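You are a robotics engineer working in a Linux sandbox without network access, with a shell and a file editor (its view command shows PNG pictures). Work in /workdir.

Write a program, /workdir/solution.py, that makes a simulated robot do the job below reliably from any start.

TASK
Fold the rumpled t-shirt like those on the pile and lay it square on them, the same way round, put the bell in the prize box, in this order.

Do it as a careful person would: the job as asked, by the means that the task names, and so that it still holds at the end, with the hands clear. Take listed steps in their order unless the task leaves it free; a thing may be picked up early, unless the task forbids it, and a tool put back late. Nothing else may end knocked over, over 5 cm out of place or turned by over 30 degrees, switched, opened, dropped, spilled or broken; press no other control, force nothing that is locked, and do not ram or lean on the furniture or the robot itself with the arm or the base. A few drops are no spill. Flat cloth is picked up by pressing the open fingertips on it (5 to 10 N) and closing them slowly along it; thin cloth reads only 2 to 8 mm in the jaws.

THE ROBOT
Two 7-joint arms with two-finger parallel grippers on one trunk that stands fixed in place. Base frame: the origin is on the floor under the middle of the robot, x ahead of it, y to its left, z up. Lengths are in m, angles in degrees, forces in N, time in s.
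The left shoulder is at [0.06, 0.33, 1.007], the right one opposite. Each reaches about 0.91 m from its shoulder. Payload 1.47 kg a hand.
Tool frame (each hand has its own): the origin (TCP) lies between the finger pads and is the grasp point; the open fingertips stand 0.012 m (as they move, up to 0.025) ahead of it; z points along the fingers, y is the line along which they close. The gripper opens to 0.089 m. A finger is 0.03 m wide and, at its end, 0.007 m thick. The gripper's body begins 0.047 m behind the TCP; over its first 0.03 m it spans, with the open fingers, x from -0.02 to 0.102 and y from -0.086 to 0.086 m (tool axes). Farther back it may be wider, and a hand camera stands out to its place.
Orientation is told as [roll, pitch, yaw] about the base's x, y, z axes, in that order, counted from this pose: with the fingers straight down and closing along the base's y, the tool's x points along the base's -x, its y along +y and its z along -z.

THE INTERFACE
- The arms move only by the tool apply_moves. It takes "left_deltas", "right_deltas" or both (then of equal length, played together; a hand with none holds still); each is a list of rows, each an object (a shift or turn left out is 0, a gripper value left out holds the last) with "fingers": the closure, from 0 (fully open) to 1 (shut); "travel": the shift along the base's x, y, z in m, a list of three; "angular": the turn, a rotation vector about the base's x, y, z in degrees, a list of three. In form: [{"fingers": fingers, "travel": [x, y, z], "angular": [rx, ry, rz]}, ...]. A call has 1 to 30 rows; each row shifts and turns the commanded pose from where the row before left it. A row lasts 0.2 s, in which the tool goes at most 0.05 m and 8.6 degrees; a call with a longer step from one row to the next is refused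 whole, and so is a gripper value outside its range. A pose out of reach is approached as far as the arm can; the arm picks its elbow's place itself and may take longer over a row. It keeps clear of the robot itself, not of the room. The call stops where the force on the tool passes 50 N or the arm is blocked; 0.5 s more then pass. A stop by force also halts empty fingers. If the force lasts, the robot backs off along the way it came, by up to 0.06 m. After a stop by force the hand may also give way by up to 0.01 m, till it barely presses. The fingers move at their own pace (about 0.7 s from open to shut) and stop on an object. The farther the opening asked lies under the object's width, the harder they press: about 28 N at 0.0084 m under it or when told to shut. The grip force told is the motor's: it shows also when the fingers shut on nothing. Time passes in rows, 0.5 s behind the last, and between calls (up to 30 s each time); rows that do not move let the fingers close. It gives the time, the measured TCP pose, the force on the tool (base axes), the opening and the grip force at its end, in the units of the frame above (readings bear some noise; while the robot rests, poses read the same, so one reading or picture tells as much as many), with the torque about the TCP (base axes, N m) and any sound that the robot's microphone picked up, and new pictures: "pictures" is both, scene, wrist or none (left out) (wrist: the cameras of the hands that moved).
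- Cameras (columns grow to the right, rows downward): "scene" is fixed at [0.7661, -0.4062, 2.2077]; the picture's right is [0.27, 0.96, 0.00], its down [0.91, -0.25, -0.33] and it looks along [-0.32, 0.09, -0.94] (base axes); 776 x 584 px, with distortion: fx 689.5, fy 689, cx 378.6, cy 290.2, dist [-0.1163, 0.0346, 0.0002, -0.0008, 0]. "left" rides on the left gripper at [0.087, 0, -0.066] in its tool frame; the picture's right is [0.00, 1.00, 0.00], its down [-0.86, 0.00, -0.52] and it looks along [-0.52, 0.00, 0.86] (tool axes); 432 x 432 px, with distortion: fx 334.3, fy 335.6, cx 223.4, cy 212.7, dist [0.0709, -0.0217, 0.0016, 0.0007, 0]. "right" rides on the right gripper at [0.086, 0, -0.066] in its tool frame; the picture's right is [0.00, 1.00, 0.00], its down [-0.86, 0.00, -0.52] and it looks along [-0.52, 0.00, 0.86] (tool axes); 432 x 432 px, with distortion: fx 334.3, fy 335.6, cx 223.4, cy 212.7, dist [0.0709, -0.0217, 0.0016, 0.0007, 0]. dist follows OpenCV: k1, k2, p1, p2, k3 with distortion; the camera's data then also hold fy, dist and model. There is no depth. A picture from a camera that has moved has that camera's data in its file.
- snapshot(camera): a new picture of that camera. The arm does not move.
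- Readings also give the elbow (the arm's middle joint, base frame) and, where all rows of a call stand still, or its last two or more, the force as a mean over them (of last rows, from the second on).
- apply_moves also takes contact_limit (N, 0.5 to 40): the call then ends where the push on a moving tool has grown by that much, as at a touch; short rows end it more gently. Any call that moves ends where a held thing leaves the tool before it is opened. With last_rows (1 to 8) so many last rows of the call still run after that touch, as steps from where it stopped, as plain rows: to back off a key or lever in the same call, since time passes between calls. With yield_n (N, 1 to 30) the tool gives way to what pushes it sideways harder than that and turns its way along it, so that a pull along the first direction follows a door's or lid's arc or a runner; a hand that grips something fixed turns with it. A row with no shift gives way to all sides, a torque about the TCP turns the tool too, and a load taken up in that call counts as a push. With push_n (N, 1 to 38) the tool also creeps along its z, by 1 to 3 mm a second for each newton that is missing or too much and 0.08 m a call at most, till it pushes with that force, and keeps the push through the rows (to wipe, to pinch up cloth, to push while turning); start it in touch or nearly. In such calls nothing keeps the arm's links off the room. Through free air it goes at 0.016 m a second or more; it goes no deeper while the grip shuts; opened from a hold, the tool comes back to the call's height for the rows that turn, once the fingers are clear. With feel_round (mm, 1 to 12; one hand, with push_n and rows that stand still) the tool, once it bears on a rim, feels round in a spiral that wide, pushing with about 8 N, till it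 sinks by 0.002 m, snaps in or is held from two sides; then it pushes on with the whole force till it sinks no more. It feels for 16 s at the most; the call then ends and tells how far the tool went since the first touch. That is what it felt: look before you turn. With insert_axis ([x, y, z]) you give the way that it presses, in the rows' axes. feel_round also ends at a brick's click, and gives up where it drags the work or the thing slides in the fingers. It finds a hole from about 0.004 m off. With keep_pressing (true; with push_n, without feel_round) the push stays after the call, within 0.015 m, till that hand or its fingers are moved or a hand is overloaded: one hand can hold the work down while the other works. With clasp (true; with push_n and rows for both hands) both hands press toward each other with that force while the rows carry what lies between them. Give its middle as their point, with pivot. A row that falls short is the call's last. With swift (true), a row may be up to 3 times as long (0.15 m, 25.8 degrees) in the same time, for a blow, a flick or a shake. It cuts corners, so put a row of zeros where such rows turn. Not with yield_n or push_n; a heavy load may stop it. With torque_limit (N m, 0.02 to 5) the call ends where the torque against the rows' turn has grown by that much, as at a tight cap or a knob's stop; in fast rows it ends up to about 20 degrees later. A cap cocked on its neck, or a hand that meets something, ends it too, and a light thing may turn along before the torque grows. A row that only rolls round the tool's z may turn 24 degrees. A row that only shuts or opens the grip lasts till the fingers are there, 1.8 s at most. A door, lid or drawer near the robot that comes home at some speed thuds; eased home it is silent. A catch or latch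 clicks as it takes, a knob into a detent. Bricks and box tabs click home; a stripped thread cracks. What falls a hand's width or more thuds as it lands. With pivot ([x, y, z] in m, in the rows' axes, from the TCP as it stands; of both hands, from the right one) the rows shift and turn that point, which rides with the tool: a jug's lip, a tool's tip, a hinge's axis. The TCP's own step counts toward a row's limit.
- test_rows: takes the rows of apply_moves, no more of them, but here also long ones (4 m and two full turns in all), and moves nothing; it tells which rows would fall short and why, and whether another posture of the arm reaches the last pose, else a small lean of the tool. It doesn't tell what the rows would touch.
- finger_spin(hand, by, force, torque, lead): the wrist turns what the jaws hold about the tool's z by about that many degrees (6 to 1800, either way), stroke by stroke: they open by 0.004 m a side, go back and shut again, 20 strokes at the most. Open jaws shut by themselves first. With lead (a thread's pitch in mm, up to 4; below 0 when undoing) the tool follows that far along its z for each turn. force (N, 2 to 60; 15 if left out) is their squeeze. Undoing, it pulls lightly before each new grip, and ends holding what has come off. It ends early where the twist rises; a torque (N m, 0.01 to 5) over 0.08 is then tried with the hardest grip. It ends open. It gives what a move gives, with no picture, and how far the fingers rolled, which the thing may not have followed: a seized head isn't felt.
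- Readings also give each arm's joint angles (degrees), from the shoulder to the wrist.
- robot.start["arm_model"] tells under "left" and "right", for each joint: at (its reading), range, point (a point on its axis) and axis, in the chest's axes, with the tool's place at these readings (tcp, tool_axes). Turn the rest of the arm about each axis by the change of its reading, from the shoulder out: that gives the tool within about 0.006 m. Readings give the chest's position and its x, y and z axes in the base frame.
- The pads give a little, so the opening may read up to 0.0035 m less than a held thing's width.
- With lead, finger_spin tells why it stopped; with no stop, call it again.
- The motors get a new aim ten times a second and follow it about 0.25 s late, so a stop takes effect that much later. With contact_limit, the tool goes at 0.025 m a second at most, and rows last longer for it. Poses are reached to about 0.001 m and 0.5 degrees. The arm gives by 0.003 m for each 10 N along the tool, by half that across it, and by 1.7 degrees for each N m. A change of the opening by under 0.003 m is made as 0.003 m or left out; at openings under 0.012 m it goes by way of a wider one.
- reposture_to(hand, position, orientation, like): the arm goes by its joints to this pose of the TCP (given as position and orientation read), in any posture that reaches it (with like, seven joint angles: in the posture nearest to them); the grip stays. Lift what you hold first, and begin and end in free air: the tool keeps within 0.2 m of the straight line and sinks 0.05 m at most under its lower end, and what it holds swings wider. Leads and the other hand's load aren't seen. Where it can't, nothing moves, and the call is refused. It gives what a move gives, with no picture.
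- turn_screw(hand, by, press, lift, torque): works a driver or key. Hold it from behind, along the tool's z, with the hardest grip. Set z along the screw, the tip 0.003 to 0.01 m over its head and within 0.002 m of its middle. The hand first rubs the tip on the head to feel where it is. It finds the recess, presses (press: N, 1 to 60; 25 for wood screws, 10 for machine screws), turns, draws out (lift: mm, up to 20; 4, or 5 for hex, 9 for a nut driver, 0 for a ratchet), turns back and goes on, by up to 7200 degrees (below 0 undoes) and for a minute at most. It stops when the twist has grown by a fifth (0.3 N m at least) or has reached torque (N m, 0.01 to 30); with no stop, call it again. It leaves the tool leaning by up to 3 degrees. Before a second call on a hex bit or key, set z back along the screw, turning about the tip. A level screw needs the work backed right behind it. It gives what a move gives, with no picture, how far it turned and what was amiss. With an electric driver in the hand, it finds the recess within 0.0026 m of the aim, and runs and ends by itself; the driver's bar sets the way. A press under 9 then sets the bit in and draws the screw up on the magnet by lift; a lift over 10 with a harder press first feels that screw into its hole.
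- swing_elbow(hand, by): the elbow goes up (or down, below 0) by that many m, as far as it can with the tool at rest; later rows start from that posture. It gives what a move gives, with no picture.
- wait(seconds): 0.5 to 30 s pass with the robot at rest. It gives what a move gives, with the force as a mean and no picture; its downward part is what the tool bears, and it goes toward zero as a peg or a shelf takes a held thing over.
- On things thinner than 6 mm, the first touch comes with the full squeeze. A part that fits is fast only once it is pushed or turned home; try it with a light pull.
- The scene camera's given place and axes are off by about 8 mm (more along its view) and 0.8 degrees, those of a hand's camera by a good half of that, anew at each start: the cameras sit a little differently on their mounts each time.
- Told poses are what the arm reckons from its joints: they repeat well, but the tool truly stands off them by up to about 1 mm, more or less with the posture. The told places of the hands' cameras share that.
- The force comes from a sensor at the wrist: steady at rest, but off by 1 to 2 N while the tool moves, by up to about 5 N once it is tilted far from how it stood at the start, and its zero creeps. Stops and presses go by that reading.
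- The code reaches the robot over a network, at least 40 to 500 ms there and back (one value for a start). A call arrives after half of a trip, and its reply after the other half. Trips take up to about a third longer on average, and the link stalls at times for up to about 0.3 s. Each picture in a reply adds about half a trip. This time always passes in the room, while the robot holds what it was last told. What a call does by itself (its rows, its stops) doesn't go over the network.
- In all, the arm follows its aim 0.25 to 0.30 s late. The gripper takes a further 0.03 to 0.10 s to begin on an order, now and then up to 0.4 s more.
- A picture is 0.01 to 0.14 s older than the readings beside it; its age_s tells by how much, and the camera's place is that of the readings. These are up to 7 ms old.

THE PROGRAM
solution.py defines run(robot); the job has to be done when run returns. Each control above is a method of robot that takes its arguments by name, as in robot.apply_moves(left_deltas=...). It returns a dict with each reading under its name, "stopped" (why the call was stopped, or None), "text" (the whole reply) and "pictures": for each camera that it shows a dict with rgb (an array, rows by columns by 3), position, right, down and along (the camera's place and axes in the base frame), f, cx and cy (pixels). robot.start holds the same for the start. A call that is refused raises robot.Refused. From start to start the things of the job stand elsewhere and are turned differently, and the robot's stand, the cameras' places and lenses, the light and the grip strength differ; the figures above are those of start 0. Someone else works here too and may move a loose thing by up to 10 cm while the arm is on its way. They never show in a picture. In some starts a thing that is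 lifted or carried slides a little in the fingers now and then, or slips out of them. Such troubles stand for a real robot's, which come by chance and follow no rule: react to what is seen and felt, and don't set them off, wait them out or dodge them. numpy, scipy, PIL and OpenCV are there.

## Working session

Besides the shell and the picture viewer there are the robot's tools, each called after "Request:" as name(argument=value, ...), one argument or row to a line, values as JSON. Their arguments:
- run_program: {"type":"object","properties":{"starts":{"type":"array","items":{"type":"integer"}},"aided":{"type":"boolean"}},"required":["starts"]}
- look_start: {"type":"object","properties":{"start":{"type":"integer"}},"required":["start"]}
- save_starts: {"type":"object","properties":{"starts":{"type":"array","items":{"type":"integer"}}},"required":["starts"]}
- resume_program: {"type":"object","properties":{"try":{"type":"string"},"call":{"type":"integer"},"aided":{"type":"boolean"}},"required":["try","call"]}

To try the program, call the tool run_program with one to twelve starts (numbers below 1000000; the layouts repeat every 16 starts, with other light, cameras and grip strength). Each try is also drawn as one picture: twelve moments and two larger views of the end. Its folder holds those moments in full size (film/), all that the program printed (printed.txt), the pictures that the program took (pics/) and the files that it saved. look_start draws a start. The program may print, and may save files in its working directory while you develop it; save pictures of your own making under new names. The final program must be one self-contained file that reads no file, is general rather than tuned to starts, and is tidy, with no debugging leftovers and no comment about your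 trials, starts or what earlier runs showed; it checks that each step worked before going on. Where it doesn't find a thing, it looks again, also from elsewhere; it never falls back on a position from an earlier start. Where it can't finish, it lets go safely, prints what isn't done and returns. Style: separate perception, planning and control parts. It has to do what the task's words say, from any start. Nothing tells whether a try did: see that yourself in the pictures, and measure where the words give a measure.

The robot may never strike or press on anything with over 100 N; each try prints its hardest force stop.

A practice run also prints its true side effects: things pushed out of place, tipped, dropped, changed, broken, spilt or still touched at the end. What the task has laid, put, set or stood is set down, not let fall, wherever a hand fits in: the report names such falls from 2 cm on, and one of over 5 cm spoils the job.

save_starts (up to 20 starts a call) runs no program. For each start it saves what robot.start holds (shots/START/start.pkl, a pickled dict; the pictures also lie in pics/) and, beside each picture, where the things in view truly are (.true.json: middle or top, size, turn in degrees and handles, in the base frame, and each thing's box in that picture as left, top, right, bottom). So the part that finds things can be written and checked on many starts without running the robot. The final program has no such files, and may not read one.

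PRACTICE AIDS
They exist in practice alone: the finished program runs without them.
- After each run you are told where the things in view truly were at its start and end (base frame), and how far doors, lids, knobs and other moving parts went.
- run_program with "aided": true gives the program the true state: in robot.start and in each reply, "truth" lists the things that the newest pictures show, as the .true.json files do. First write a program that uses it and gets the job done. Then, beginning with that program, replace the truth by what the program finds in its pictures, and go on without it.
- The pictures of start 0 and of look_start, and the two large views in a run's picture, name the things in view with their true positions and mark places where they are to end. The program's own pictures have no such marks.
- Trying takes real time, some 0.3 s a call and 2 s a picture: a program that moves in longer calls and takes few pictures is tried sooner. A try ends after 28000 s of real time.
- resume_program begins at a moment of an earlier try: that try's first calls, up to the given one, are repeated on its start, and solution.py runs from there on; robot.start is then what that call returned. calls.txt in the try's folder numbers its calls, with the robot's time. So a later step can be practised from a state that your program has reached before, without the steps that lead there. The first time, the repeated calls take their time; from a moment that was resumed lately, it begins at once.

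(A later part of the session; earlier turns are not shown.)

View /tmp/m.png

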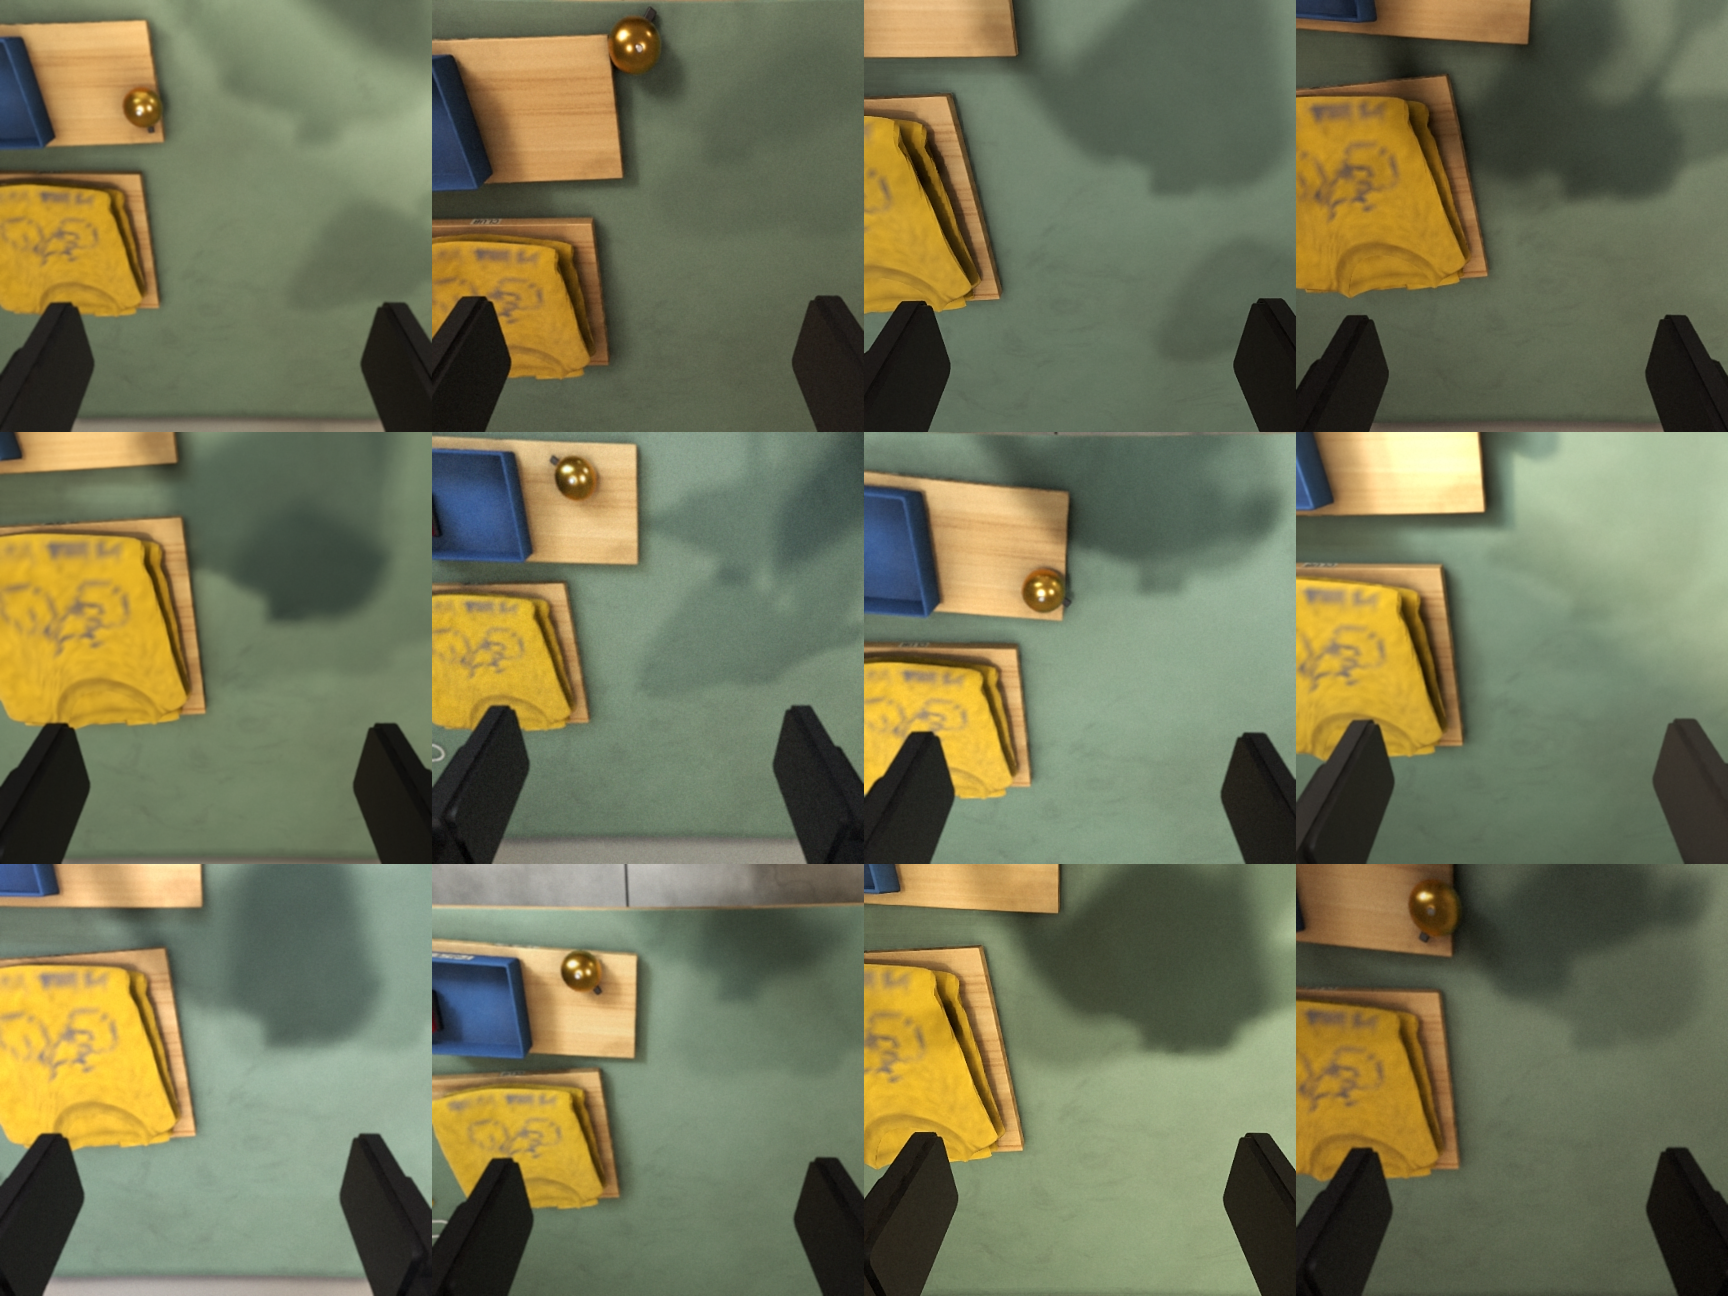

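```bash
mkdir -p /workdir/dev && cd /workdir/dev && cat > base.py <<'EOF'
import time
import pickle
import cv2
import numpy as np
from scipy import ndimage
from scipy.spatial.transform import Rotation as Rot

DOWN = np.diag([-1.0, 1.0, -1.0])
HANDS = ("left", "right")


def unit(v):
    v = np.asarray(v, float)
    return v / max(np.linalg.norm(v), 1e-9)


def tool_rot(yaw=0.0, lean=0.0, toward=0.0):
    """Fingers down, turned by yaw, then leant so that they point toward the bearing `toward`."""
    a = np.radians(toward)
    axis = np.array([np.sin(a), -np.cos(a), 0.0])
    return Rot.from_rotvec(axis * np.radians(lean)).as_matrix() @ Rot.from_euler("z", yaw, degrees=True).as_matrix() @ DOWN


class Arms:
    def __init__(self, robot):
        self.robot = robot
        self.state = robot.start
        self.n = 0

    def pos(self, h):
        return np.array(self.state[h + "_position"], float)

    def rot(self, h):
        return Rot.from_euler("xyz", self.state[h + "_orientation"], degrees=True).as_matrix() @ DOWN

    def width(self, h):
        return self.state[h + "_width"]

    def call(self, name, **kw):
        t = time.time()
        r = getattr(self.robot, name)(**kw)
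        if "left_position" in r:
            self.state = r
        self.n += 1
        s = self.state
        print(f"[{self.n}] {name} t={s['time_s']:.1f} rt={time.time()-t:.1f}", *[f"| {h[0]} {np.round(s[h+'_position'],3).tolist()} {np.round(s[h+'_orientation']).astype(int).tolist()} w={s[h+'_width']*1000:.1f} F={np.round(s[h+'_force'],1).tolist()}" for h in HANDS], r.get("stopped") or "")
        return r

    def rows(self, h, way, step, turn=8.0):
        p, R = self.pos(h), self.rot(h)
        out = []
        for q, Q, *_ in way:
            q = p if q is None else np.asarray(q, float)
            Q = R if Q is None else Q
            rv = Rot.from_matrix(Q @ R.T).as_rotvec(degrees=True)
            out.append((q - p, rv))
            p, R = q, Q
        return out

    def move(self, step=0.045, turn=8.0, hold=0, **kw):
        """left/right: list of (position, rotation[, closure])."""
        ways = {h: kw.pop(h) for h in HANDS if h in kw}
        legs = {h: self.rows(h, w, step) for h, w in ways.items()}
        rows = {h: [] for h in ways}
        for i in range(len(next(iter(ways.values())))):
            n = max(1, *[int(np.ceil(max(np.linalg.norm(legs[h][i][0]) / step, np.linalg.norm(legs[h][i][1]) / turn) - 1e-6)) for h in ways])
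            for h in ways:
                for k in range(n):
                    r = {"travel": (legs[h][i][0] / n).tolist(), "angular": (legs[h][i][1] / n).tolist()}
                    if len(ways[h][i]) > 2:
                        r["fingers"] = float(ways[h][i][2])
                    rows[h].append(r)
        for h in ways:
            rows[h] += [{"travel": [0, 0, 0]}] * hold
        return self.play(rows, **kw)

    def play(self, rows, **kw):
        n = len(next(iter(rows.values())))
        for i in range(0, n, 30):
            r = self.call("apply_moves", **{h + "_deltas": v[i:i + 30] for h, v in rows.items()}, **kw)
            if r["stopped"]:
                break
        return r

    def fingers(self, hands, values, **kw):
        return self.play({h: [{"fingers": float(v)} for v in values] for h in hands}, **kw)

    def snap(self, cam="scene"):
        r = self.call("snapshot", camera=cam)
        self.truth = {t["name"]: t for t in r.get("truth", [])} if r.get("truth") else {}
        if "yellow t-shirt" in self.truth:
            t = self.truth["yellow t-shirt"]
            print("   TRUTH", {k: v for k, v in t.items() if k not in ("name", "box")})
        return r["pictures"][cam]
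EOF
cat > e1.py <<'EOF'

def run(robot):
    A = Arms(robot)
    print(type(robot.start.get("truth")))
    A.snap()
    t = A.truth["yellow t-shirt"]
    c = np.array(t["own_corners"][2]); c[:2] += unit((np.array(t["centre"])-c)[:2])*0.015
    A.move(left=[([c[0], c[1], 0.85], tool_rot(0), 0.3)], right=[([0.35, -0.35, 1.1], tool_rot(0))])
    A.snap("left")
    r = A.move(left=[([c[0], c[1], 0.775], tool_rot(0))])
    r = A.move(left=[([c[0], c[1], 0.74], tool_rot(0))], contact_limit=5, step=0.005)
    print(r["text"])
    r = A.fingers(["left"], np.linspace(0.3, 1, 8).tolist() + [1, 1], push_n=6)
    print(r["text"])
    A.snap("left")
    A.move(left=[([0.55, 0.2, 1.1], tool_rot(0)), ([0.55, 0.15, 1.42], tool_rot(0, 70, 0))], right=[(None, None), ([0.5, -0.35, 1.1], tool_rot(90, 60, 90))])
    A.call("wait", seconds=1)
    A.snap("right"); A.snap(); A.snap("left")
EOF
cat > mk.sh <<'EOF'
#!/bin/bash
cd /workdir/dev; cat "$@" > ../solution.py; python3 -m py_compile ../solution.py; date
EOF
chmod +x mk.sh; ./mk.sh base.py e1.py
```

```text
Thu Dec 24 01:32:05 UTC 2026
```

Request:
run_program(
  starts=[3],
  aided=true,
)

```text
start 3: the program ran to its end; ended at 25 s after 12 calls; force stops 0; side effects: club tee is still touched; picture: runs/003_start3/film.png
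truly, at the start (base frame, m): yellow t-shirt middle [0.567, 0.306, 0.775], its own corners (two of the hem, then the upper outer ends) [[0.521, 0.259, 0.741], [0.549, 0.323, 0.741], [0.669, 0.341, 0.741], [0.604, 0.281, 0.741]], the middle of its top edge [0.59, 0.292, 0.816], 17% lying open; bell middle [0.231, -0.294, 0.756], turned 121.0 degrees; club box top [0.323, -0.421, 0.761], turned -89.0 degrees; prize board middle [0.322, -0.358, 0.748], turned -89.0 degrees; folded yellow t-shirt middle [0.542, -0.405, 0.788], turned -86.0 degrees; folded yellow t-shirt middle [0.554, -0.398, 0.767], turned -89.0 degrees; prize box middle [0.323, -0.421, 0.774], turned -89.0 degrees; t-shirt board middle [0.548, -0.402, 0.748], turned -87.0 degrees; red reflector middle [0.334, -0.466, 0.772], turned -3.0 degrees
truly, at the end (base frame, m): yellow t-shirt middle [0.553, 0.163, 1.061], its own corners (two of the hem, then the upper outer ends) [[0.575, 0.142, 0.812], [0.523, 0.176, 0.983], [0.57, 0.164, 1.321], [0.517, 0.165, 0.85]], the middle of its top edge [0.515, 0.102, 1.119], 9% lying open; bell middle [0.231, -0.294, 0.756], turned 121.0 degrees; club box top [0.323, -0.421, 0.761], turned -89.0 degrees; folded yellow t-shirt middle [0.542, -0.405, 0.788], turned -86.0 degrees; folded yellow t-shirt middle [0.554, -0.398, 0.767], turned -89.0 degrees; prize box middle [0.323, -0.421, 0.774], turned -89.0 degrees; red reflector middle [0.334, -0.466, 0.772], turned -3.0 degrees; t-shirt board middle [0.548, -0.402, 0.748], turned -87.0 degrees; prize board middle [0.322, -0.358, 0.748], turned -89.0 degrees
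_joint angles: [62.4, -53.2, -36.9, 124.4, -29.3, 100.8, -147.9]
right_elbow: [-0.009, -0.5299, 1.2159]
left joints allow a turn about the tool's z of: [30.0, -350.0]
chest position: [0.0001, 0.0, 1.007]
chest axes: [[1.0, 0.0, 0.0001], [0.0, 1.0, 0.0001], [-0.0001, -0.0001, 1.0]]
[7] snapshot t=15.7 rt=4.3 | l [0.656, 0.337, 0.768] [0, 0, 0] w=7.3 F=[0.0, 0.8, 6.6] | r [0.35, -0.35, 1.1] [0, 0, 0] w=88.7 F=[0.3, 0.0, 0.2] 
   TRUTH {'centre': [0.568, 0.305, 0.774], 'corners': [[0.507, 0.233, 0.801], [0.605, 0.216, 0.769], [0.683, 0.335, 0.757], [0.547, 0.423, 0.743]], 'top_z': 0.842, 'own_corners': [[0.521, 0.259, 0.741], [0.549, 0.323, 0.741], [0.667, 0.338, 0.751], [0.604, 0.281, 0.741]], 'lies_open': 0.16, 'neck': [0.594, 0.291, 0.812]}
[8] apply_moves t=21.6 rt=34.1 | l [0.55, 0.164, 1.325] [0, -50, 0] w=6.7 F=[-0.1, 0.0, -0.9] | r [0.446, -0.349, 1.102] [15, -38, 49] w=88.7 F=[0.2, -0.5, 0.6] 
[9] wait t=23.4 rt=9.6 | l [0.55, 0.164, 1.325] [0, -50, 0] w=6.7 F=[-0.2, 0.1, -0.9] | r [0.446, -0.349, 1.102] [15, -38, 49] w=88.7 F=[0.1, -0.5, 0.5] 
[10] snapshot t=23.4 rt=2.5 | l [0.55, 0.164, 1.325] [0, -50, 0] w=6.7 F=[-0.2, 0.1, -0.9] | r [0.446, -0.349, 1.102] [15, -38, 49] w=88.7 F=[0.1, -0.5, 0.5] 
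   TRUTH {'centre': [0.553, 0.164, 1.061], 'corners': [[0.497, 0.202, 0.853], [0.519, 0.079, 1.063], [0.615, 0.091, 0.9], [0.639, 0.206, 0.899]], 'top_z': 1.338, 'own_corners': [[0.574, 0.142, 0.812], [0.523, 0.177, 0.983], [0.57, 0.164, 1.321], [0.517, 0.165, 0.85]], 'lies_open': 0.09, 'neck': [0.515, 0.102, 1.119]}
[11] snapshot t=23.4 rt=4.0 | l [0.55, 0.164, 1.325] [0, -50, 0] w=6.7 F=[-0.2, 0.1, -0.9] | r [0.446, -0.349, 1.102] [15, -38, 49] w=88.7 F=[0.1, -0.5, 0.5] 
   TRUTH {'centre': [0.553, 0.164, 1.061], 'corners': [[0.496, 0.203, 0.854], [0.519, 0.08, 1.063], [0.618, 0.094, 0.899], [0.638, 0.206, 0.899]], 'top_z': 1.338, 'own_corners': [[0.574, 0.143, 0.812], [0.522, 0.177, 0.983], [0.57, 0.164, 1.321], [0.516, 0.165, 0.85]], 'lies_open': 0.1, 'neck': [0.515, 0.102, 1.119]}
[12] snapshot t=23.4 rt=3.3 | l [0.55, 0.164, 1.325] [0, -50, 0] w=6.7 F=[-0.2, 0.1, -0.9] | r [0.446, -0.349, 1.102] [15, -38, 49] w=88.7 F=[0.1, -0.5, 0.5] 
   TRUTH {'centre': [0.553, 0.164, 1.061], 'corners': [[0.497, 0.202, 0.853], [0.52, 0.079, 1.063], [0.617, 0.093, 0.9], [0.639, 0.206, 0.899]], 'top_z': 1.338, 'own_corners': [[0.575, 0.143, 0.812], [0.523, 0.176, 0.983], [0.57, 0.164, 1.321], [0.517, 0.165, 0.85]], 'lies_open': 0.09, 'neck': [0.515, 0.102, 1.119]}
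```

```bash
cd /workdir; ls runs/003_start3 runs/003_start3/*/; cat runs/003_start3/calls.txt; grep -v -e TRUTH -e '^right_' -e '^chest' runs/003_start3/printed.txt | cut -c1-220
cat > dev/mont.py <<'EOF'
import sys,cv2,numpy as np,glob
def mont(ims,cols,h=400):
    ims=[cv2.resize(i,(int(i.shape[1]*h/i.shape[0]),h),interpolation=cv2.INTER_AREA) for i in ims]
    rows=[np.hstack(ims[k:k+cols]) for k in range(0,len(ims),cols)]
    W=max(r.shape[1] for r in rows)
    return np.vstack([np.pad(r,((0,0),(0,W-r.shape[1]),(0,0))) for r in rows])
if __name__=='__main__':
    cols=int(sys.argv[1]);h=int(sys.argv[2])
    ims=[]
    for f in sys.argv[3:]:
        im=cv2.imread(f); im=cv2.resize(im,(int(im.shape[1]*h/im.shape[0]),h),interpolation=cv2.INTER_AREA)
        p=f.split('/'); lab=([x for x in p if 'start' in x] or [''])[0].replace('start','s')+' '+p[-1][:-4]
        cv2.putText(im,lab,(3,12),0,0.4,(255,255,255),1); ims.append(im)
    cv2.imwrite('/tmp/m.png',mont(ims,cols,h))
EOF
python3 dev/mont.py 3 400 $(ls runs/003_start3/pics/*.png | grep -v 000_)
```

```text
runs/003_start3:
calls.txt
film
film.png
pics
printed.txt
solution.py

runs/003_start3/film/:
00_0s.png
01_0s.png
02_0s.png
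03_7s.png
04_7s.png
05_16s.png
06_16s.png
07_22s.png
08_22s.png
09_24s.png
10_24s.png
11_25s.png

runs/003_start3/pics/:
000_left.json
000_left.png
000_right.json
000_right.png
000_scene.json
000_scene.png
001_scene.json
001_scene.png
003_left.json
003_left.png
009_left.json
009_left.png
013_right.json
013_right.png
014_scene.json
014_scene.png
015_left.json
015_left.png
1 0.2 s snapshot
2 3.1 s apply_moves
3 3.4 s snapshot
4 5.0 s apply_moves
5 6.7 s apply_moves
6 15.7 s apply_moves
7 16.0 s snapshot
8 21.6 s apply_moves
9 23.4 s wait
10 23.7 s snapshot
11 24.1 s snapshot
12 24.6 s snapshot
<class 'list'>
[1] snapshot t=0.0 rt=1.5 | l [0.589, 0.3, 1.012] [0, 0, 0] w=88.7 F=[0.0, 0.0, 0.0] | r [0.434, -0.162, 1.012] [0, 0, 0] w=88.7 F=[0.0, 0.0, 0.0] 
[2] apply_moves t=3.1 rt=1.8 | l [0.654, 0.336, 0.851] [0, 0, 0] w=62.0 F=[-0.3, 0.0, -0.3] | r [0.35, -0.35, 1.1] [0, 0, 0] w=88.7 F=[0.2, 0.1, 0.2] 
[3] snapshot t=3.1 rt=1.0 | l [0.654, 0.336, 0.851] [0, 0, 0] w=62.0 F=[-0.3, 0.0, -0.3] | r [0.35, -0.35, 1.1] [0, 0, 0] w=88.7 F=[0.2, 0.1, 0.2] 
[4] apply_moves t=5.0 rt=2.8 | l [0.655, 0.336, 0.775] [0, 0, 0] w=62.0 F=[0.1, 0.0, 0.0] | r [0.35, -0.35, 1.1] [0, 0, 0] w=88.7 F=[0.2, 0.0, 0.1] 
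[5] apply_moves t=6.7 rt=7.9 | l [0.656, 0.336, 0.764] [0, 0, 0] w=62.0 F=[0.3, -0.2, 1.7] | r [0.35, -0.35, 1.1] [0, 0, 0] w=88.7 F=[0.2, 0.1, 0.1] stopped in row 5 (left hand): the force on the tool changed by as much 
time_s: 6.7
left_position: [0.6563, 0.3365, 0.7645]
left_orientation: [0.1, 0.0, 0.1]
left_force: [0.3, -0.2, 1.7]
left_moment: [0.05, 0.02, -0.01]
left_width: 0.062
left_gripper_force: 0.2
left_joint angles: [135.8, -58.7, -121.9, 92.8, -55.7, 61.7, -149.5]
left_elbow: [0.2806, 0.4831, 1.1361]
left joints allow a turn about the tool's z of: [30.0, -350.0]
stopped in row 5 (left hand): the force on the tool changed by as much as was asked; the commanded pose now lies on the row's line, as far along as the tool got
[6] apply_moves t=15.7 rt=60.6 | l [0.656, 0.337, 0.768] [0, 0, 0] w=7.3 F=[0.0, 0.8, 6.6] | r [0.35, -0.35, 1.1] [0, 0, 0] w=88.7 F=[0.3, 0.0, 0.2] 
time_s: 15.7
left_position: [0.6564, 0.3372, 0.7682]
left_orientation: [0.4, -0.2, -0.1]
left_force: [0.0, 0.8, 6.6]
left_mean force: [0.07, 0.93, 6.15]
left_moment: [0.08, 0.03, -0.01]
left_width: 0.0073
left_gripper_force: 7.0
left_joint angles: [135.5, -58.4, -121.4, 92.9, -55.9, 62.0, -149.4]
left_elbow: [0.28, 0.4829, 1.1371]
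left joints allow a turn about the tool's z of: [30.0, -350.0]
[7] snapshot t=15.7 rt=4.3 | l [0.656, 0.337, 0.768] [0, 0, 0] w=7.3 F=[0.0, 0.8, 6.6] | r [0.35, -0.35, 1.1] [0, 0, 0] w=88.7 F=[0.3, 0.0, 0.2] 
[8] apply_moves t=21.6 rt=34.1 | l [0.55, 0.164, 1.325] [0, -50, 0] w=6.7 F=[-0.1, 0.0, -0.9] | r [0.446, -0.349, 1.102] [15, -38, 49] w=88.7 F=[0.2, -0.5, 0.6] 
[9] wait t=23.4 rt=9.6 | l [0.55, 0.164, 1.325] [0, -50, 0] w=6.7 F=[-0.2, 0.1, -0.9] | r [0.446, -0.349, 1.102] [15, -38, 49] w=88.7 F=[0.1, -0.5, 0.5] 
[10] snapshot t=23.4 rt=2.5 | l [0.55, 0.164, 1.325] [0, -50, 0] w=6.7 F=[-0.2, 0.1, -0.9] | r [0.446, -0.349, 1.102] [15, -38, 49] w=88.7 F=[0.1, -0.5, 0.5] 
[11] snapshot t=23.4 rt=4.0 | l [0.55, 0.164, 1.325] [0, -50, 0] w=6.7 F=[-0.2, 0.1, -0.9] | r [0.446, -0.349, 1.102] [15, -38, 49] w=88.7 F=[0.1, -0.5, 0.5] 
[12] snapshot t=23.4 rt=3.3 | l [0.55, 0.164, 1.325] [0, -50, 0] w=6.7 F=[-0.2, 0.1, -0.9] | r [0.446, -0.349, 1.102] [15, -38, 49] w=88.7 F=[0.1, -0.5, 0.5] 
```

View /workdir/runs/003_start3/film.png

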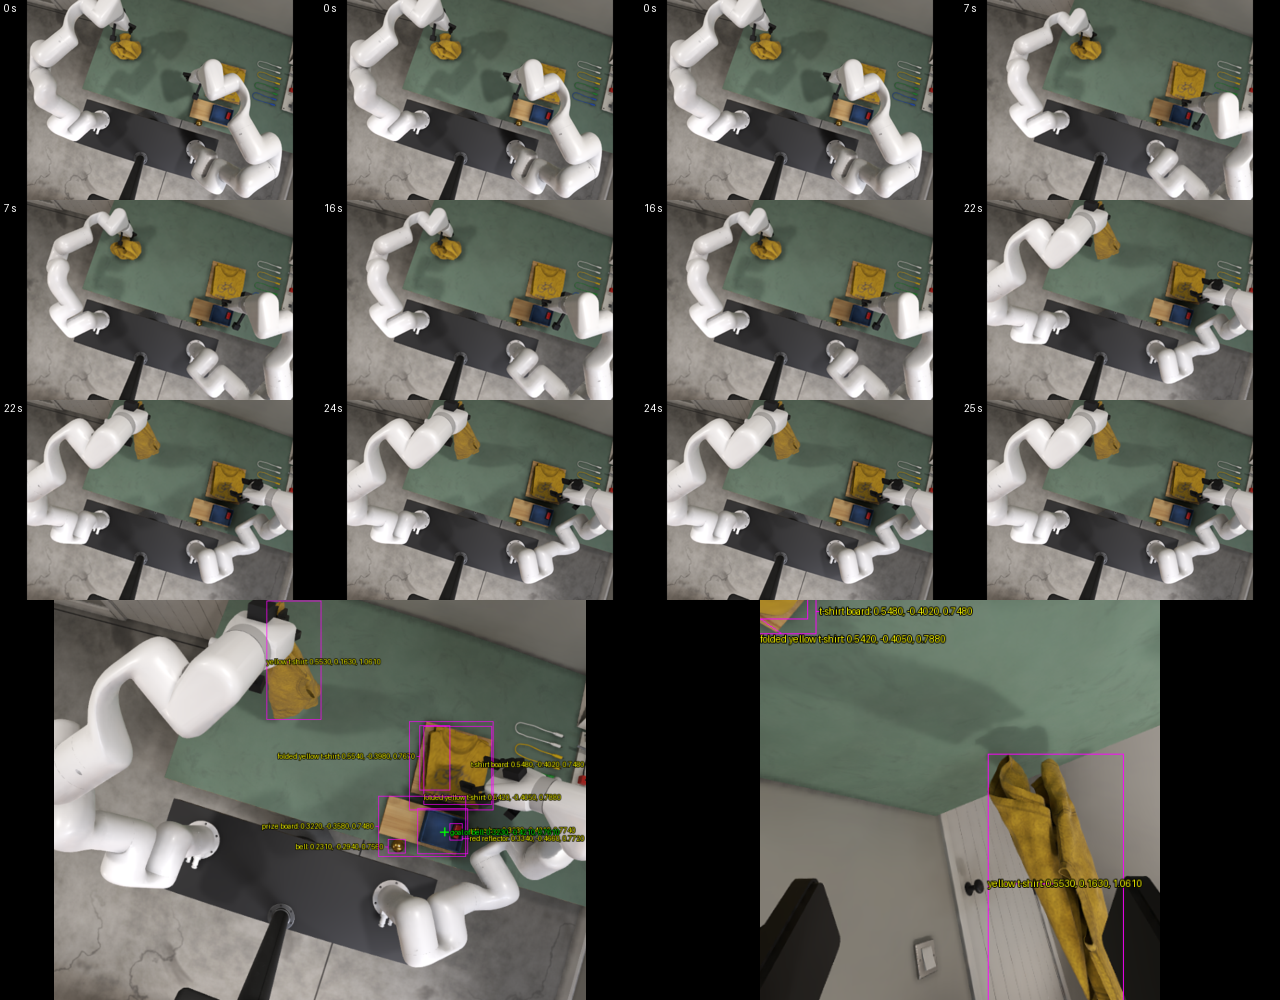

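View /tmp/m.png

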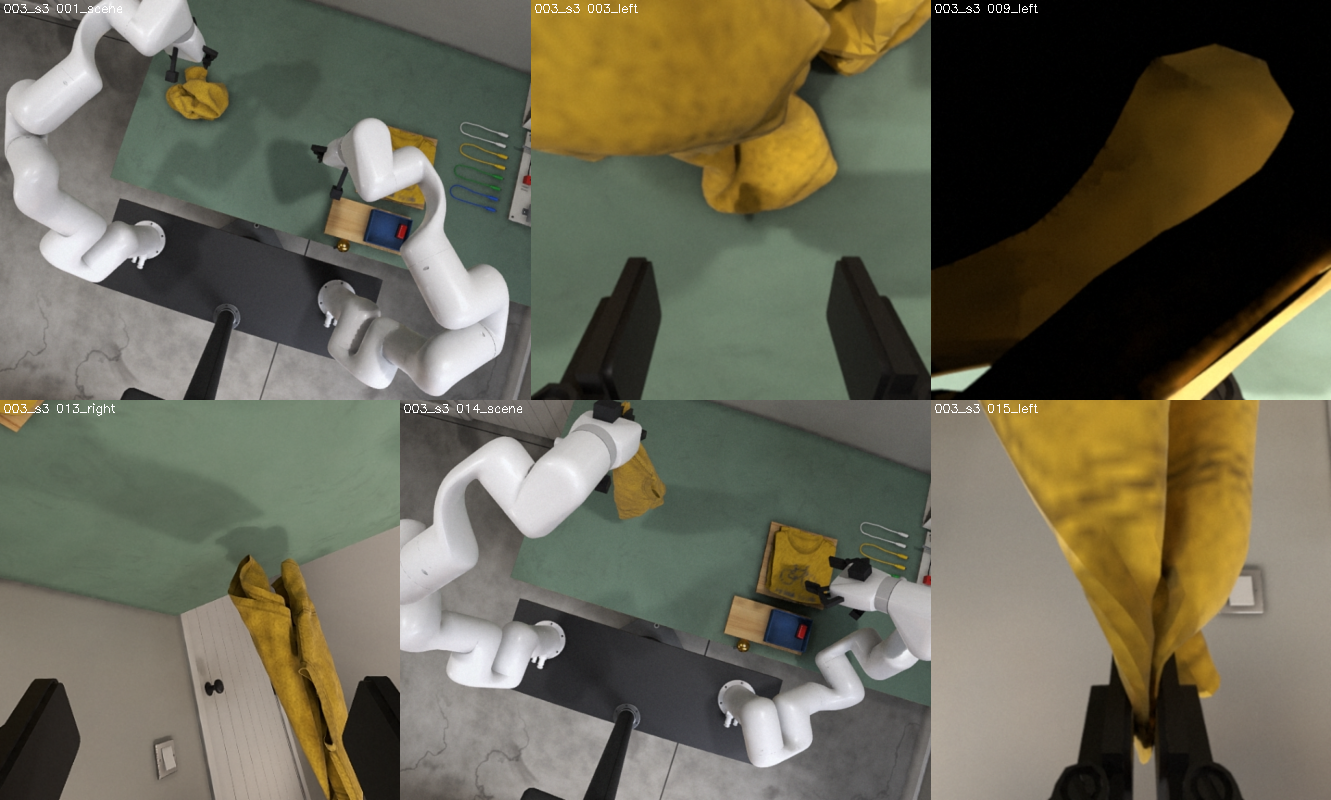

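```bash
cd /workdir/dev
cat > vis.py <<'EOF'

TABLE_Z = 0.74
RES = 0.002
X0, X1, Y0, Y1 = 0.1, 1.2, -1.0, 1.0


def intrinsics(pic):
    return np.array([[pic["f"], 0, pic["cx"]], [0, pic.get("fy", pic["f"]), pic["cy"]], [0, 0, 1.0]])


def cam_axes(pic):
    return np.array([pic["right"], pic["down"], pic["along"]], float)


def project(pic, pts):
    c = (np.asarray(pts, float) - pic["position"]) @ cam_axes(pic).T
    z = np.maximum(c[..., 2], 1e-3)
    x, y = c[..., 0] / z, c[..., 1] / z
    k1, k2, p1, p2, k3 = pic.get("dist", np.zeros(5))
    r2 = np.minimum(x * x + y * y, 2.0)
    g = 1 + r2 * (k1 + r2 * (k2 + r2 * k3))
    u = x * g + 2 * p1 * x * y + p2 * (r2 + 2 * x * x)
    v = y * g + p1 * (r2 + 2 * y * y) + 2 * p2 * x * y
    out = np.stack([u * pic["f"] + pic["cx"], v * pic.get("fy", pic["f"]) + pic["cy"]], -1)
    out[(c[..., 2] < 0.01) | (r2 >= 2.0)] = -1e4
    return out


def rays(pic, px):
    n = cv2.undistortPoints(np.asarray(px, float).reshape(-1, 1, 2), intrinsics(pic), np.asarray(pic.get("dist", np.zeros(5)), float)).reshape(-1, 2)
    return np.c_[n, np.ones(len(n))] @ cam_axes(pic)


def on_plane(pic, px, z):
    d = rays(pic, px)
    return pic["position"] + d * ((z - pic["position"][2]) / d[:, 2:])


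def top_view(pic, z=TABLE_Z + 0.004, box=(X0, X1, Y0, Y1), res=RES):
    """Rows run along +x, columns along +y."""
    xs, ys = np.arange(box[0], box[1], res), np.arange(box[2], box[3], res)
    g = np.stack(np.meshgrid(xs, ys, [z], indexing="ij"), -1)[:, :, 0]
    uv = project(pic, g).astype(np.float32)
    return cv2.remap(pic["rgb"], uv[..., 0], uv[..., 1], cv2.INTER_LINEAR)


def yellow(rgb):
    r, g, b = np.moveaxis(cv2.GaussianBlur(rgb, (0, 0), 0.8).astype(np.float32), -1, 0)
    return (r > 35) & (b < 0.36 * r) & (g > 0.52 * r) & (g < 0.95 * r)
EOF
cat > util.py <<'EOF'
import json,cv2,numpy as np,glob,pickle
from mont import mont
def load(f):
    d=json.load(open(f[:-4]+'.json')); d={k:(np.array(v) if isinstance(v,list) else v) for k,v in d.items()}
    d['rgb']=cv2.imread(f)[...,::-1].copy(); return d
def show(ims,cols,h=400,f='/tmp/m.png'):
    cv2.imwrite(f,mont([np.ascontiguousarray(i[...,::-1]) for i in ims],cols,h))
def start(i): return pickle.load(open(f'/workdir/shots/{i}/start.pkl','rb'))
def truth(i):
    T={}
    for c in ['scene','left','right']:
        for t in json.load(open(f'/workdir/shots/{i}/pics/000_{c}.true.json'))['things']:
            n=t['name']
            if n.startswith('folded'): n='top' if t['centre'][2]>0.78 else 'lower'
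            T[n]=t
    return T
EOF
python3 - <<'EOF'
import os; os.chdir('/workdir/dev')
exec(open('base.py').read()+open('vis.py').read())
from util import *
ims=[]
for i in range(16):
    o=top_view(start(i)['pictures']['scene'],res=0.004)
    m=yellow(o).astype(np.uint8)
    cv2.drawContours(o,cv2.findContours(m,cv2.RETR_LIST,cv2.CHAIN_APPROX_NONE)[0],-1,(255,0,0),1)
    for y in(-.33,.33): cv2.circle(o,(int((y+1)/.004),int((.06-.1)/.004)),int(.83/.004),(0,255,255),1)
    cv2.putText(o,str(i),(5,20),0,.7,(255,255,255),2)
    ims.append(o)
show(ims,4,220)
EOF
```

```text
(no output)
```

View /tmp/m.png

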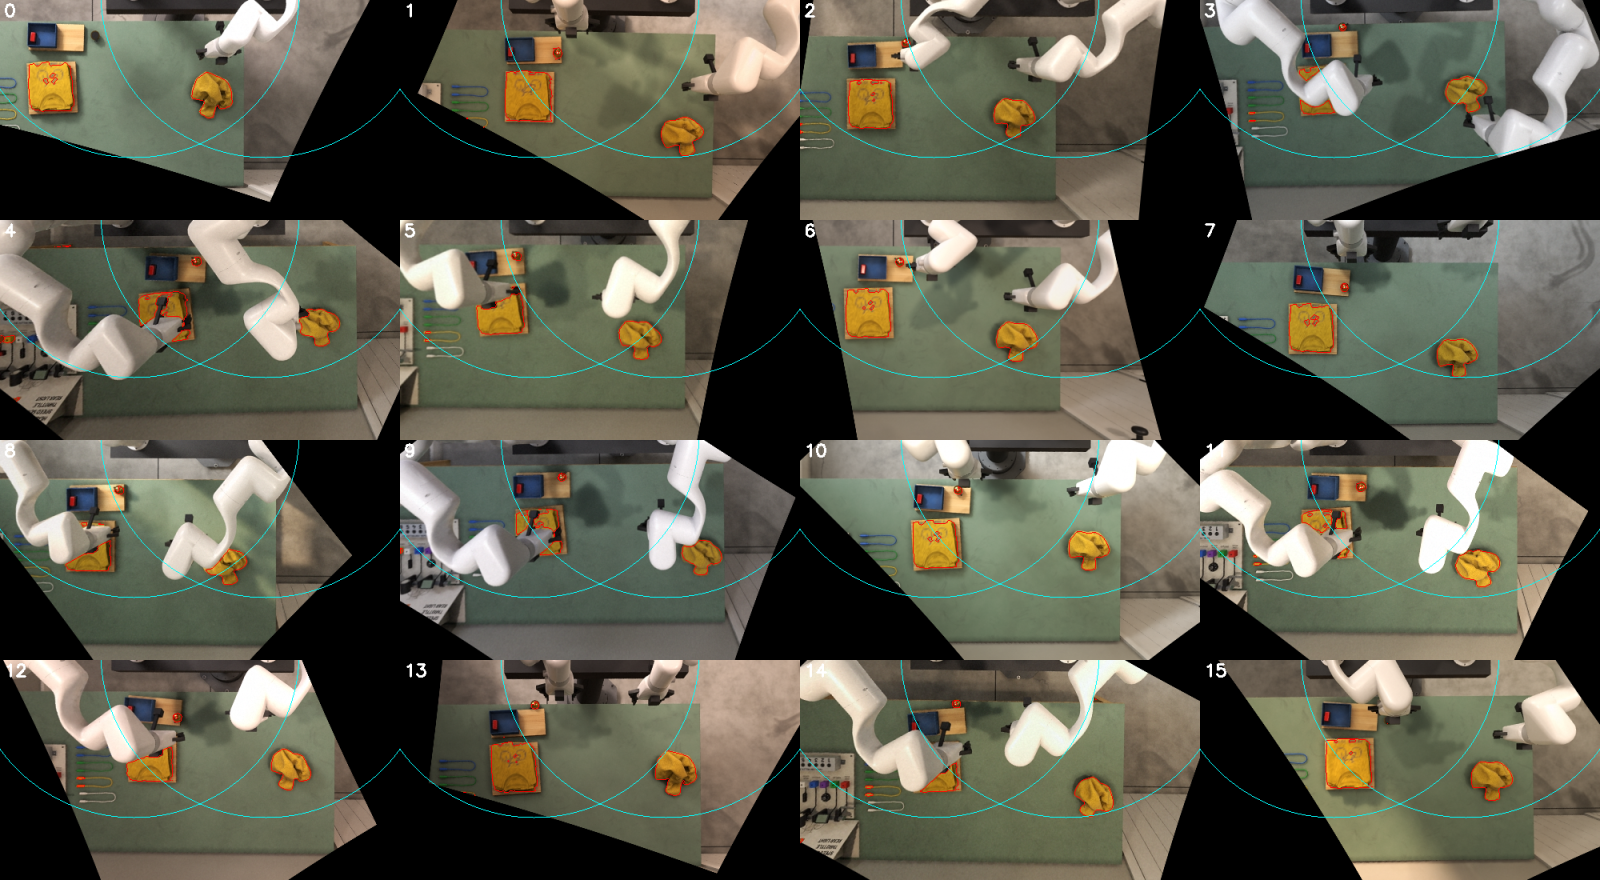

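```bash
cd /workdir/dev && python3 - <<'EOF'
s=open('base.py').read()
s=s.replace('''def tool_rot(yaw=0.0, lean=0.0, toward=0.0):
    """Fingers down, turned by yaw, then leant so that they point toward the bearing `toward`."""
''','''SHOULDER = {"left": np.array([0.06, 0.33, 1.007]), "right": np.array([0.06, -0.33, 1.007])}
SIDE = {"left": 1, "right": -1}


def wrap(a):
    return (a + 180) % 360 - 180


def bearing(v):
    return float(np.degrees(np.arctan2(v[1], v[0])))


def heading(a):
    return np.array([np.cos(np.radians(a)), np.sin(np.radians(a))])


def tip_ahead(w):
    return 0.012 + np.sqrt(0.055 ** 2 - (0.035465 - (0.0887 - w) / 2) ** 2) - 0.042039


def stretch_of(h, p, R):
    f = np.asarray(p) - 0.247 * R[:, 2]
    d = SHOULDER[h] - f
    return np.linalg.norm(d - 0.076 * unit(d - (d @ R[:, 2]) * R[:, 2]))


def tool_rot(cam=0.0, lean=0.0, toward=None):
    """Fingers down, camera toward the bearing cam, leant so that they point toward the bearing `toward`."""
    toward = cam if toward is None else toward
    yaw = cam + 180
''')
s=s.replace('''r.get("stopped") or "")''','''r.get("stopped") or "")
        for l in r["text"].split("\\n"):
            if l and not l.startswith(("time_s", "left_", "right_", "chest", "stopped", "left joints", "right joints", "pictures")):
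                print("      >>", l[:300])''')
s=s.replace('''F={np.round(s[h+'_force'],1).tolist()}"''','''F={np.round(s[h+'_force'],1).tolist()} q={np.round(s[h+'_joint angles']).astype(int).tolist()}"''').replace(" {np.round(s[h+'_orientation']).astype(int).tolist()}","")
s=s.replace('''print("   TRUTH", {k: v for k, v in t.items() if k not in ("name", "box")})''','''print("   TRUTH", {k: v for k, v in t.items() if k not in ("name", "box", "corners", "centre")})''')
open('base.py','w').write(s)
EOF
cat > prim.py <<'EOF'

def lean_for(h, p, cam, toward=None, least=0, limit=0.615):
    best = None
    for lean in range(least, 91, 3):
        s = stretch_of(h, p, tool_rot(cam, lean, toward))
        if s < limit:
            return lean
        if best is None or s < best[0]:
            best = (s, lean)
    return best[1]


def pose(h, p, cam, least=0):
    b = bearing(np.asarray(p) - SHOULDER[h])
    return np.asarray(p, float), tool_rot(cam, lean_for(h, p, cam, b, least), b)


def euler(R):
    return Rot.from_matrix(R @ DOWN.T).as_euler("xyz", degrees=True).tolist()


def park_pose(h):
    s = SIDE[h]
    return SHOULDER[h] + [*(0.38 * heading(60 * s)), 0.1], tool_rot(60 * s)


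def home(A):
    for h in HANDS:
        p, R = park_pose(h)
        b = bearing(A.pos(h) - SHOULDER[h])
        q = A.pos(h); q[2] = 1.1
        j7 = A.state[h + "_joint angles"][6] * -SIDE[h]
        turn = wrap(b - 180)
        if turn * j7 < 0: turn += 360 * np.sign(j7)
        A.move(**{h: [(q, tool_rot(180 + turn / 2)), (q, tool_rot(b))]})
        try:
            A.call("reposture_to", hand=h, position=p.tolist(), orientation=euler(R), like=[-60, -20, 0, 110, 0, 90, 0])
        except A.robot.Refused as e:
            print("refused", e)
            A.move(**{h: [(p, R)]})


def park(A, hands=HANDS):
    A.move(**{h: [([*A.pos(h)[:2], max(A.pos(h)[2], 0.92)], None), park_pose(h)] for h in hands}, step=0.1, turn=20, swift=True)


def pinch(A, targets, w0=0.045, push=6, n=5):
    """targets: hand -> (xy, cam)"""
    ways, downs = {}, {}
    c0 = 1 - w0 / 0.0887
    for h, (xy, cam) in targets.items():
        p = np.array([xy[0], xy[1], 0.765])
        sgn = 0 if abs(wrap(cam - bearing(p - SHOULDER[h]))) < 90 else 180
        lean = min(lean_for(h, p, cam, cam + sgn, limit=0.63), 45)
        R = tool_rot(cam, lean, cam + sgn)
        p = np.array([xy[0], xy[1], TABLE_Z + 0.015 * np.sin(np.radians(lean))]) - R[:, 2] * tip_ahead(w0)
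        ways[h] = [(p + [0, 0, 0.1] - 0.03 * R[:, 2], R, c0), (p - R[:, 2] * 0.04, R), (p - R[:, 2] * 0.012, R)]
        print("pinch", h, np.round(xy, 3), cam, lean)
    A.move(**ways)
    A.play({h: [{"travel": [0, 0, 0]}] * 4 + [{"travel": [0, 0, 0], "angular": [0, 0, 0.1 * (-1) ** k], "fingers": float(c)} for k, c in enumerate(np.linspace(c0, 1, n + 1)[1:])] + [{"travel": [0, 0, 0]}] for h in targets}, push_n=push)


def shirt_mask(pic, ymin):
    o = top_view(pic)
    m = yellow(o)
    m[:, :int((ymin - Y0) / RES)] = 0
    lab, n = ndimage.label(m)
    return ndimage.binary_fill_holes(lab == 1 + np.argmax(np.bincount(lab.ravel())[1:]))


def cells(m):
    return np.argwhere(m) * RES + [X0, Y0]
EOF
cat > e2.py <<'EOF'

def run(robot):
    A = Arms(robot)
    home(A)
    pic = A.snap()
    t = A.truth["yellow t-shirt"]
    py = A.truth["prize box"]["centre"][1] + 0.04
    yc = float(np.clip(0, py + 0.44, py + 0.6))
    mode = {-0.421: 0, -0.58: 3, -0.582: 1, -0.434: 3}.get(A.truth["prize box"]["centre"][1], 0)
    c = np.array(t["own_corners"][2])[:2]; c += unit(np.array(t["centre"])[:2]-c)*0.005
    pinch(A, {"left": (c, bearing(c - SHOULDER["left"][:2]))}, w0=0.06)
    A.move(left=[pose("left", [c[0] - 0.05, c[1], 0.95], 0), pose("left", [0.55, yc - 0.1, 1.34], 0, 40)], right=[(None, None), ([0.3, yc - 0.35, 1.0], tool_rot(45, 85))])
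    A.snap("right")
    A.move(left=[pose("left", [0.55, yc - 0.16, 1.28], 0, 30), pose("left", [0.55, yc + 0.12, 1.0], 0), pose("left", [0.55, yc + 0.3, 0.82], 0)], right=[([0.4, -0.3, 1.1], tool_rot(0, 30)), (None, None), ([0.47, yc - 0.1, 1.15], tool_rot(0, 31))])
    A.snap("right")
    t = A.truth["yellow t-shirt"]
    c = np.array(t["own_corners"][mode])[:2]; c += unit(np.array(t["centre"])[:2]-c)*0.015
    pinch(A, {"right": (c, 60)})
    d = {0: 0.46, 3: 0.40, 1: 0.28}[mode]
    A.move(**{h: [pose(h, [*A.pos(h)[:2], 0.9], 0 if h == "left" else 60), pose(h, [0.4, yc + SIDE[h] * d / 2, 1.22], -60 * SIDE[h], 30)] for h in HANDS})
    A.play({h: [{"travel": [0, 0.005 * SIDE[h], 0]}] * 14 for h in HANDS}, contact_limit=3)
    A.snap("scene"); A.snap("right")
    ys = {h: A.pos(h)[1] - 0.003 * SIDE[h] for h in HANDS}
    A.move(**{h: [pose(h, [0.34, ys[h], 1.17], -60 * SIDE[h], 30), pose(h, [0.6, ys[h], 0.92], -60 * SIDE[h], 30), pose(h, [0.8, ys[h], 0.785], -60 * SIDE[h], 30)] for h in HANDS})
    A.fingers(HANDS, [0.5])
    park(A)
    A.snap()
    A.move(left=[([0.52, yc, 1.33], tool_rot(0, 31))], step=0.1, turn=20, swift=True)
    A.snap("left")
EOF
./mk.sh base.py vis.py prim.py e2.py
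```

```text
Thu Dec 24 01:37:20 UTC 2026
```

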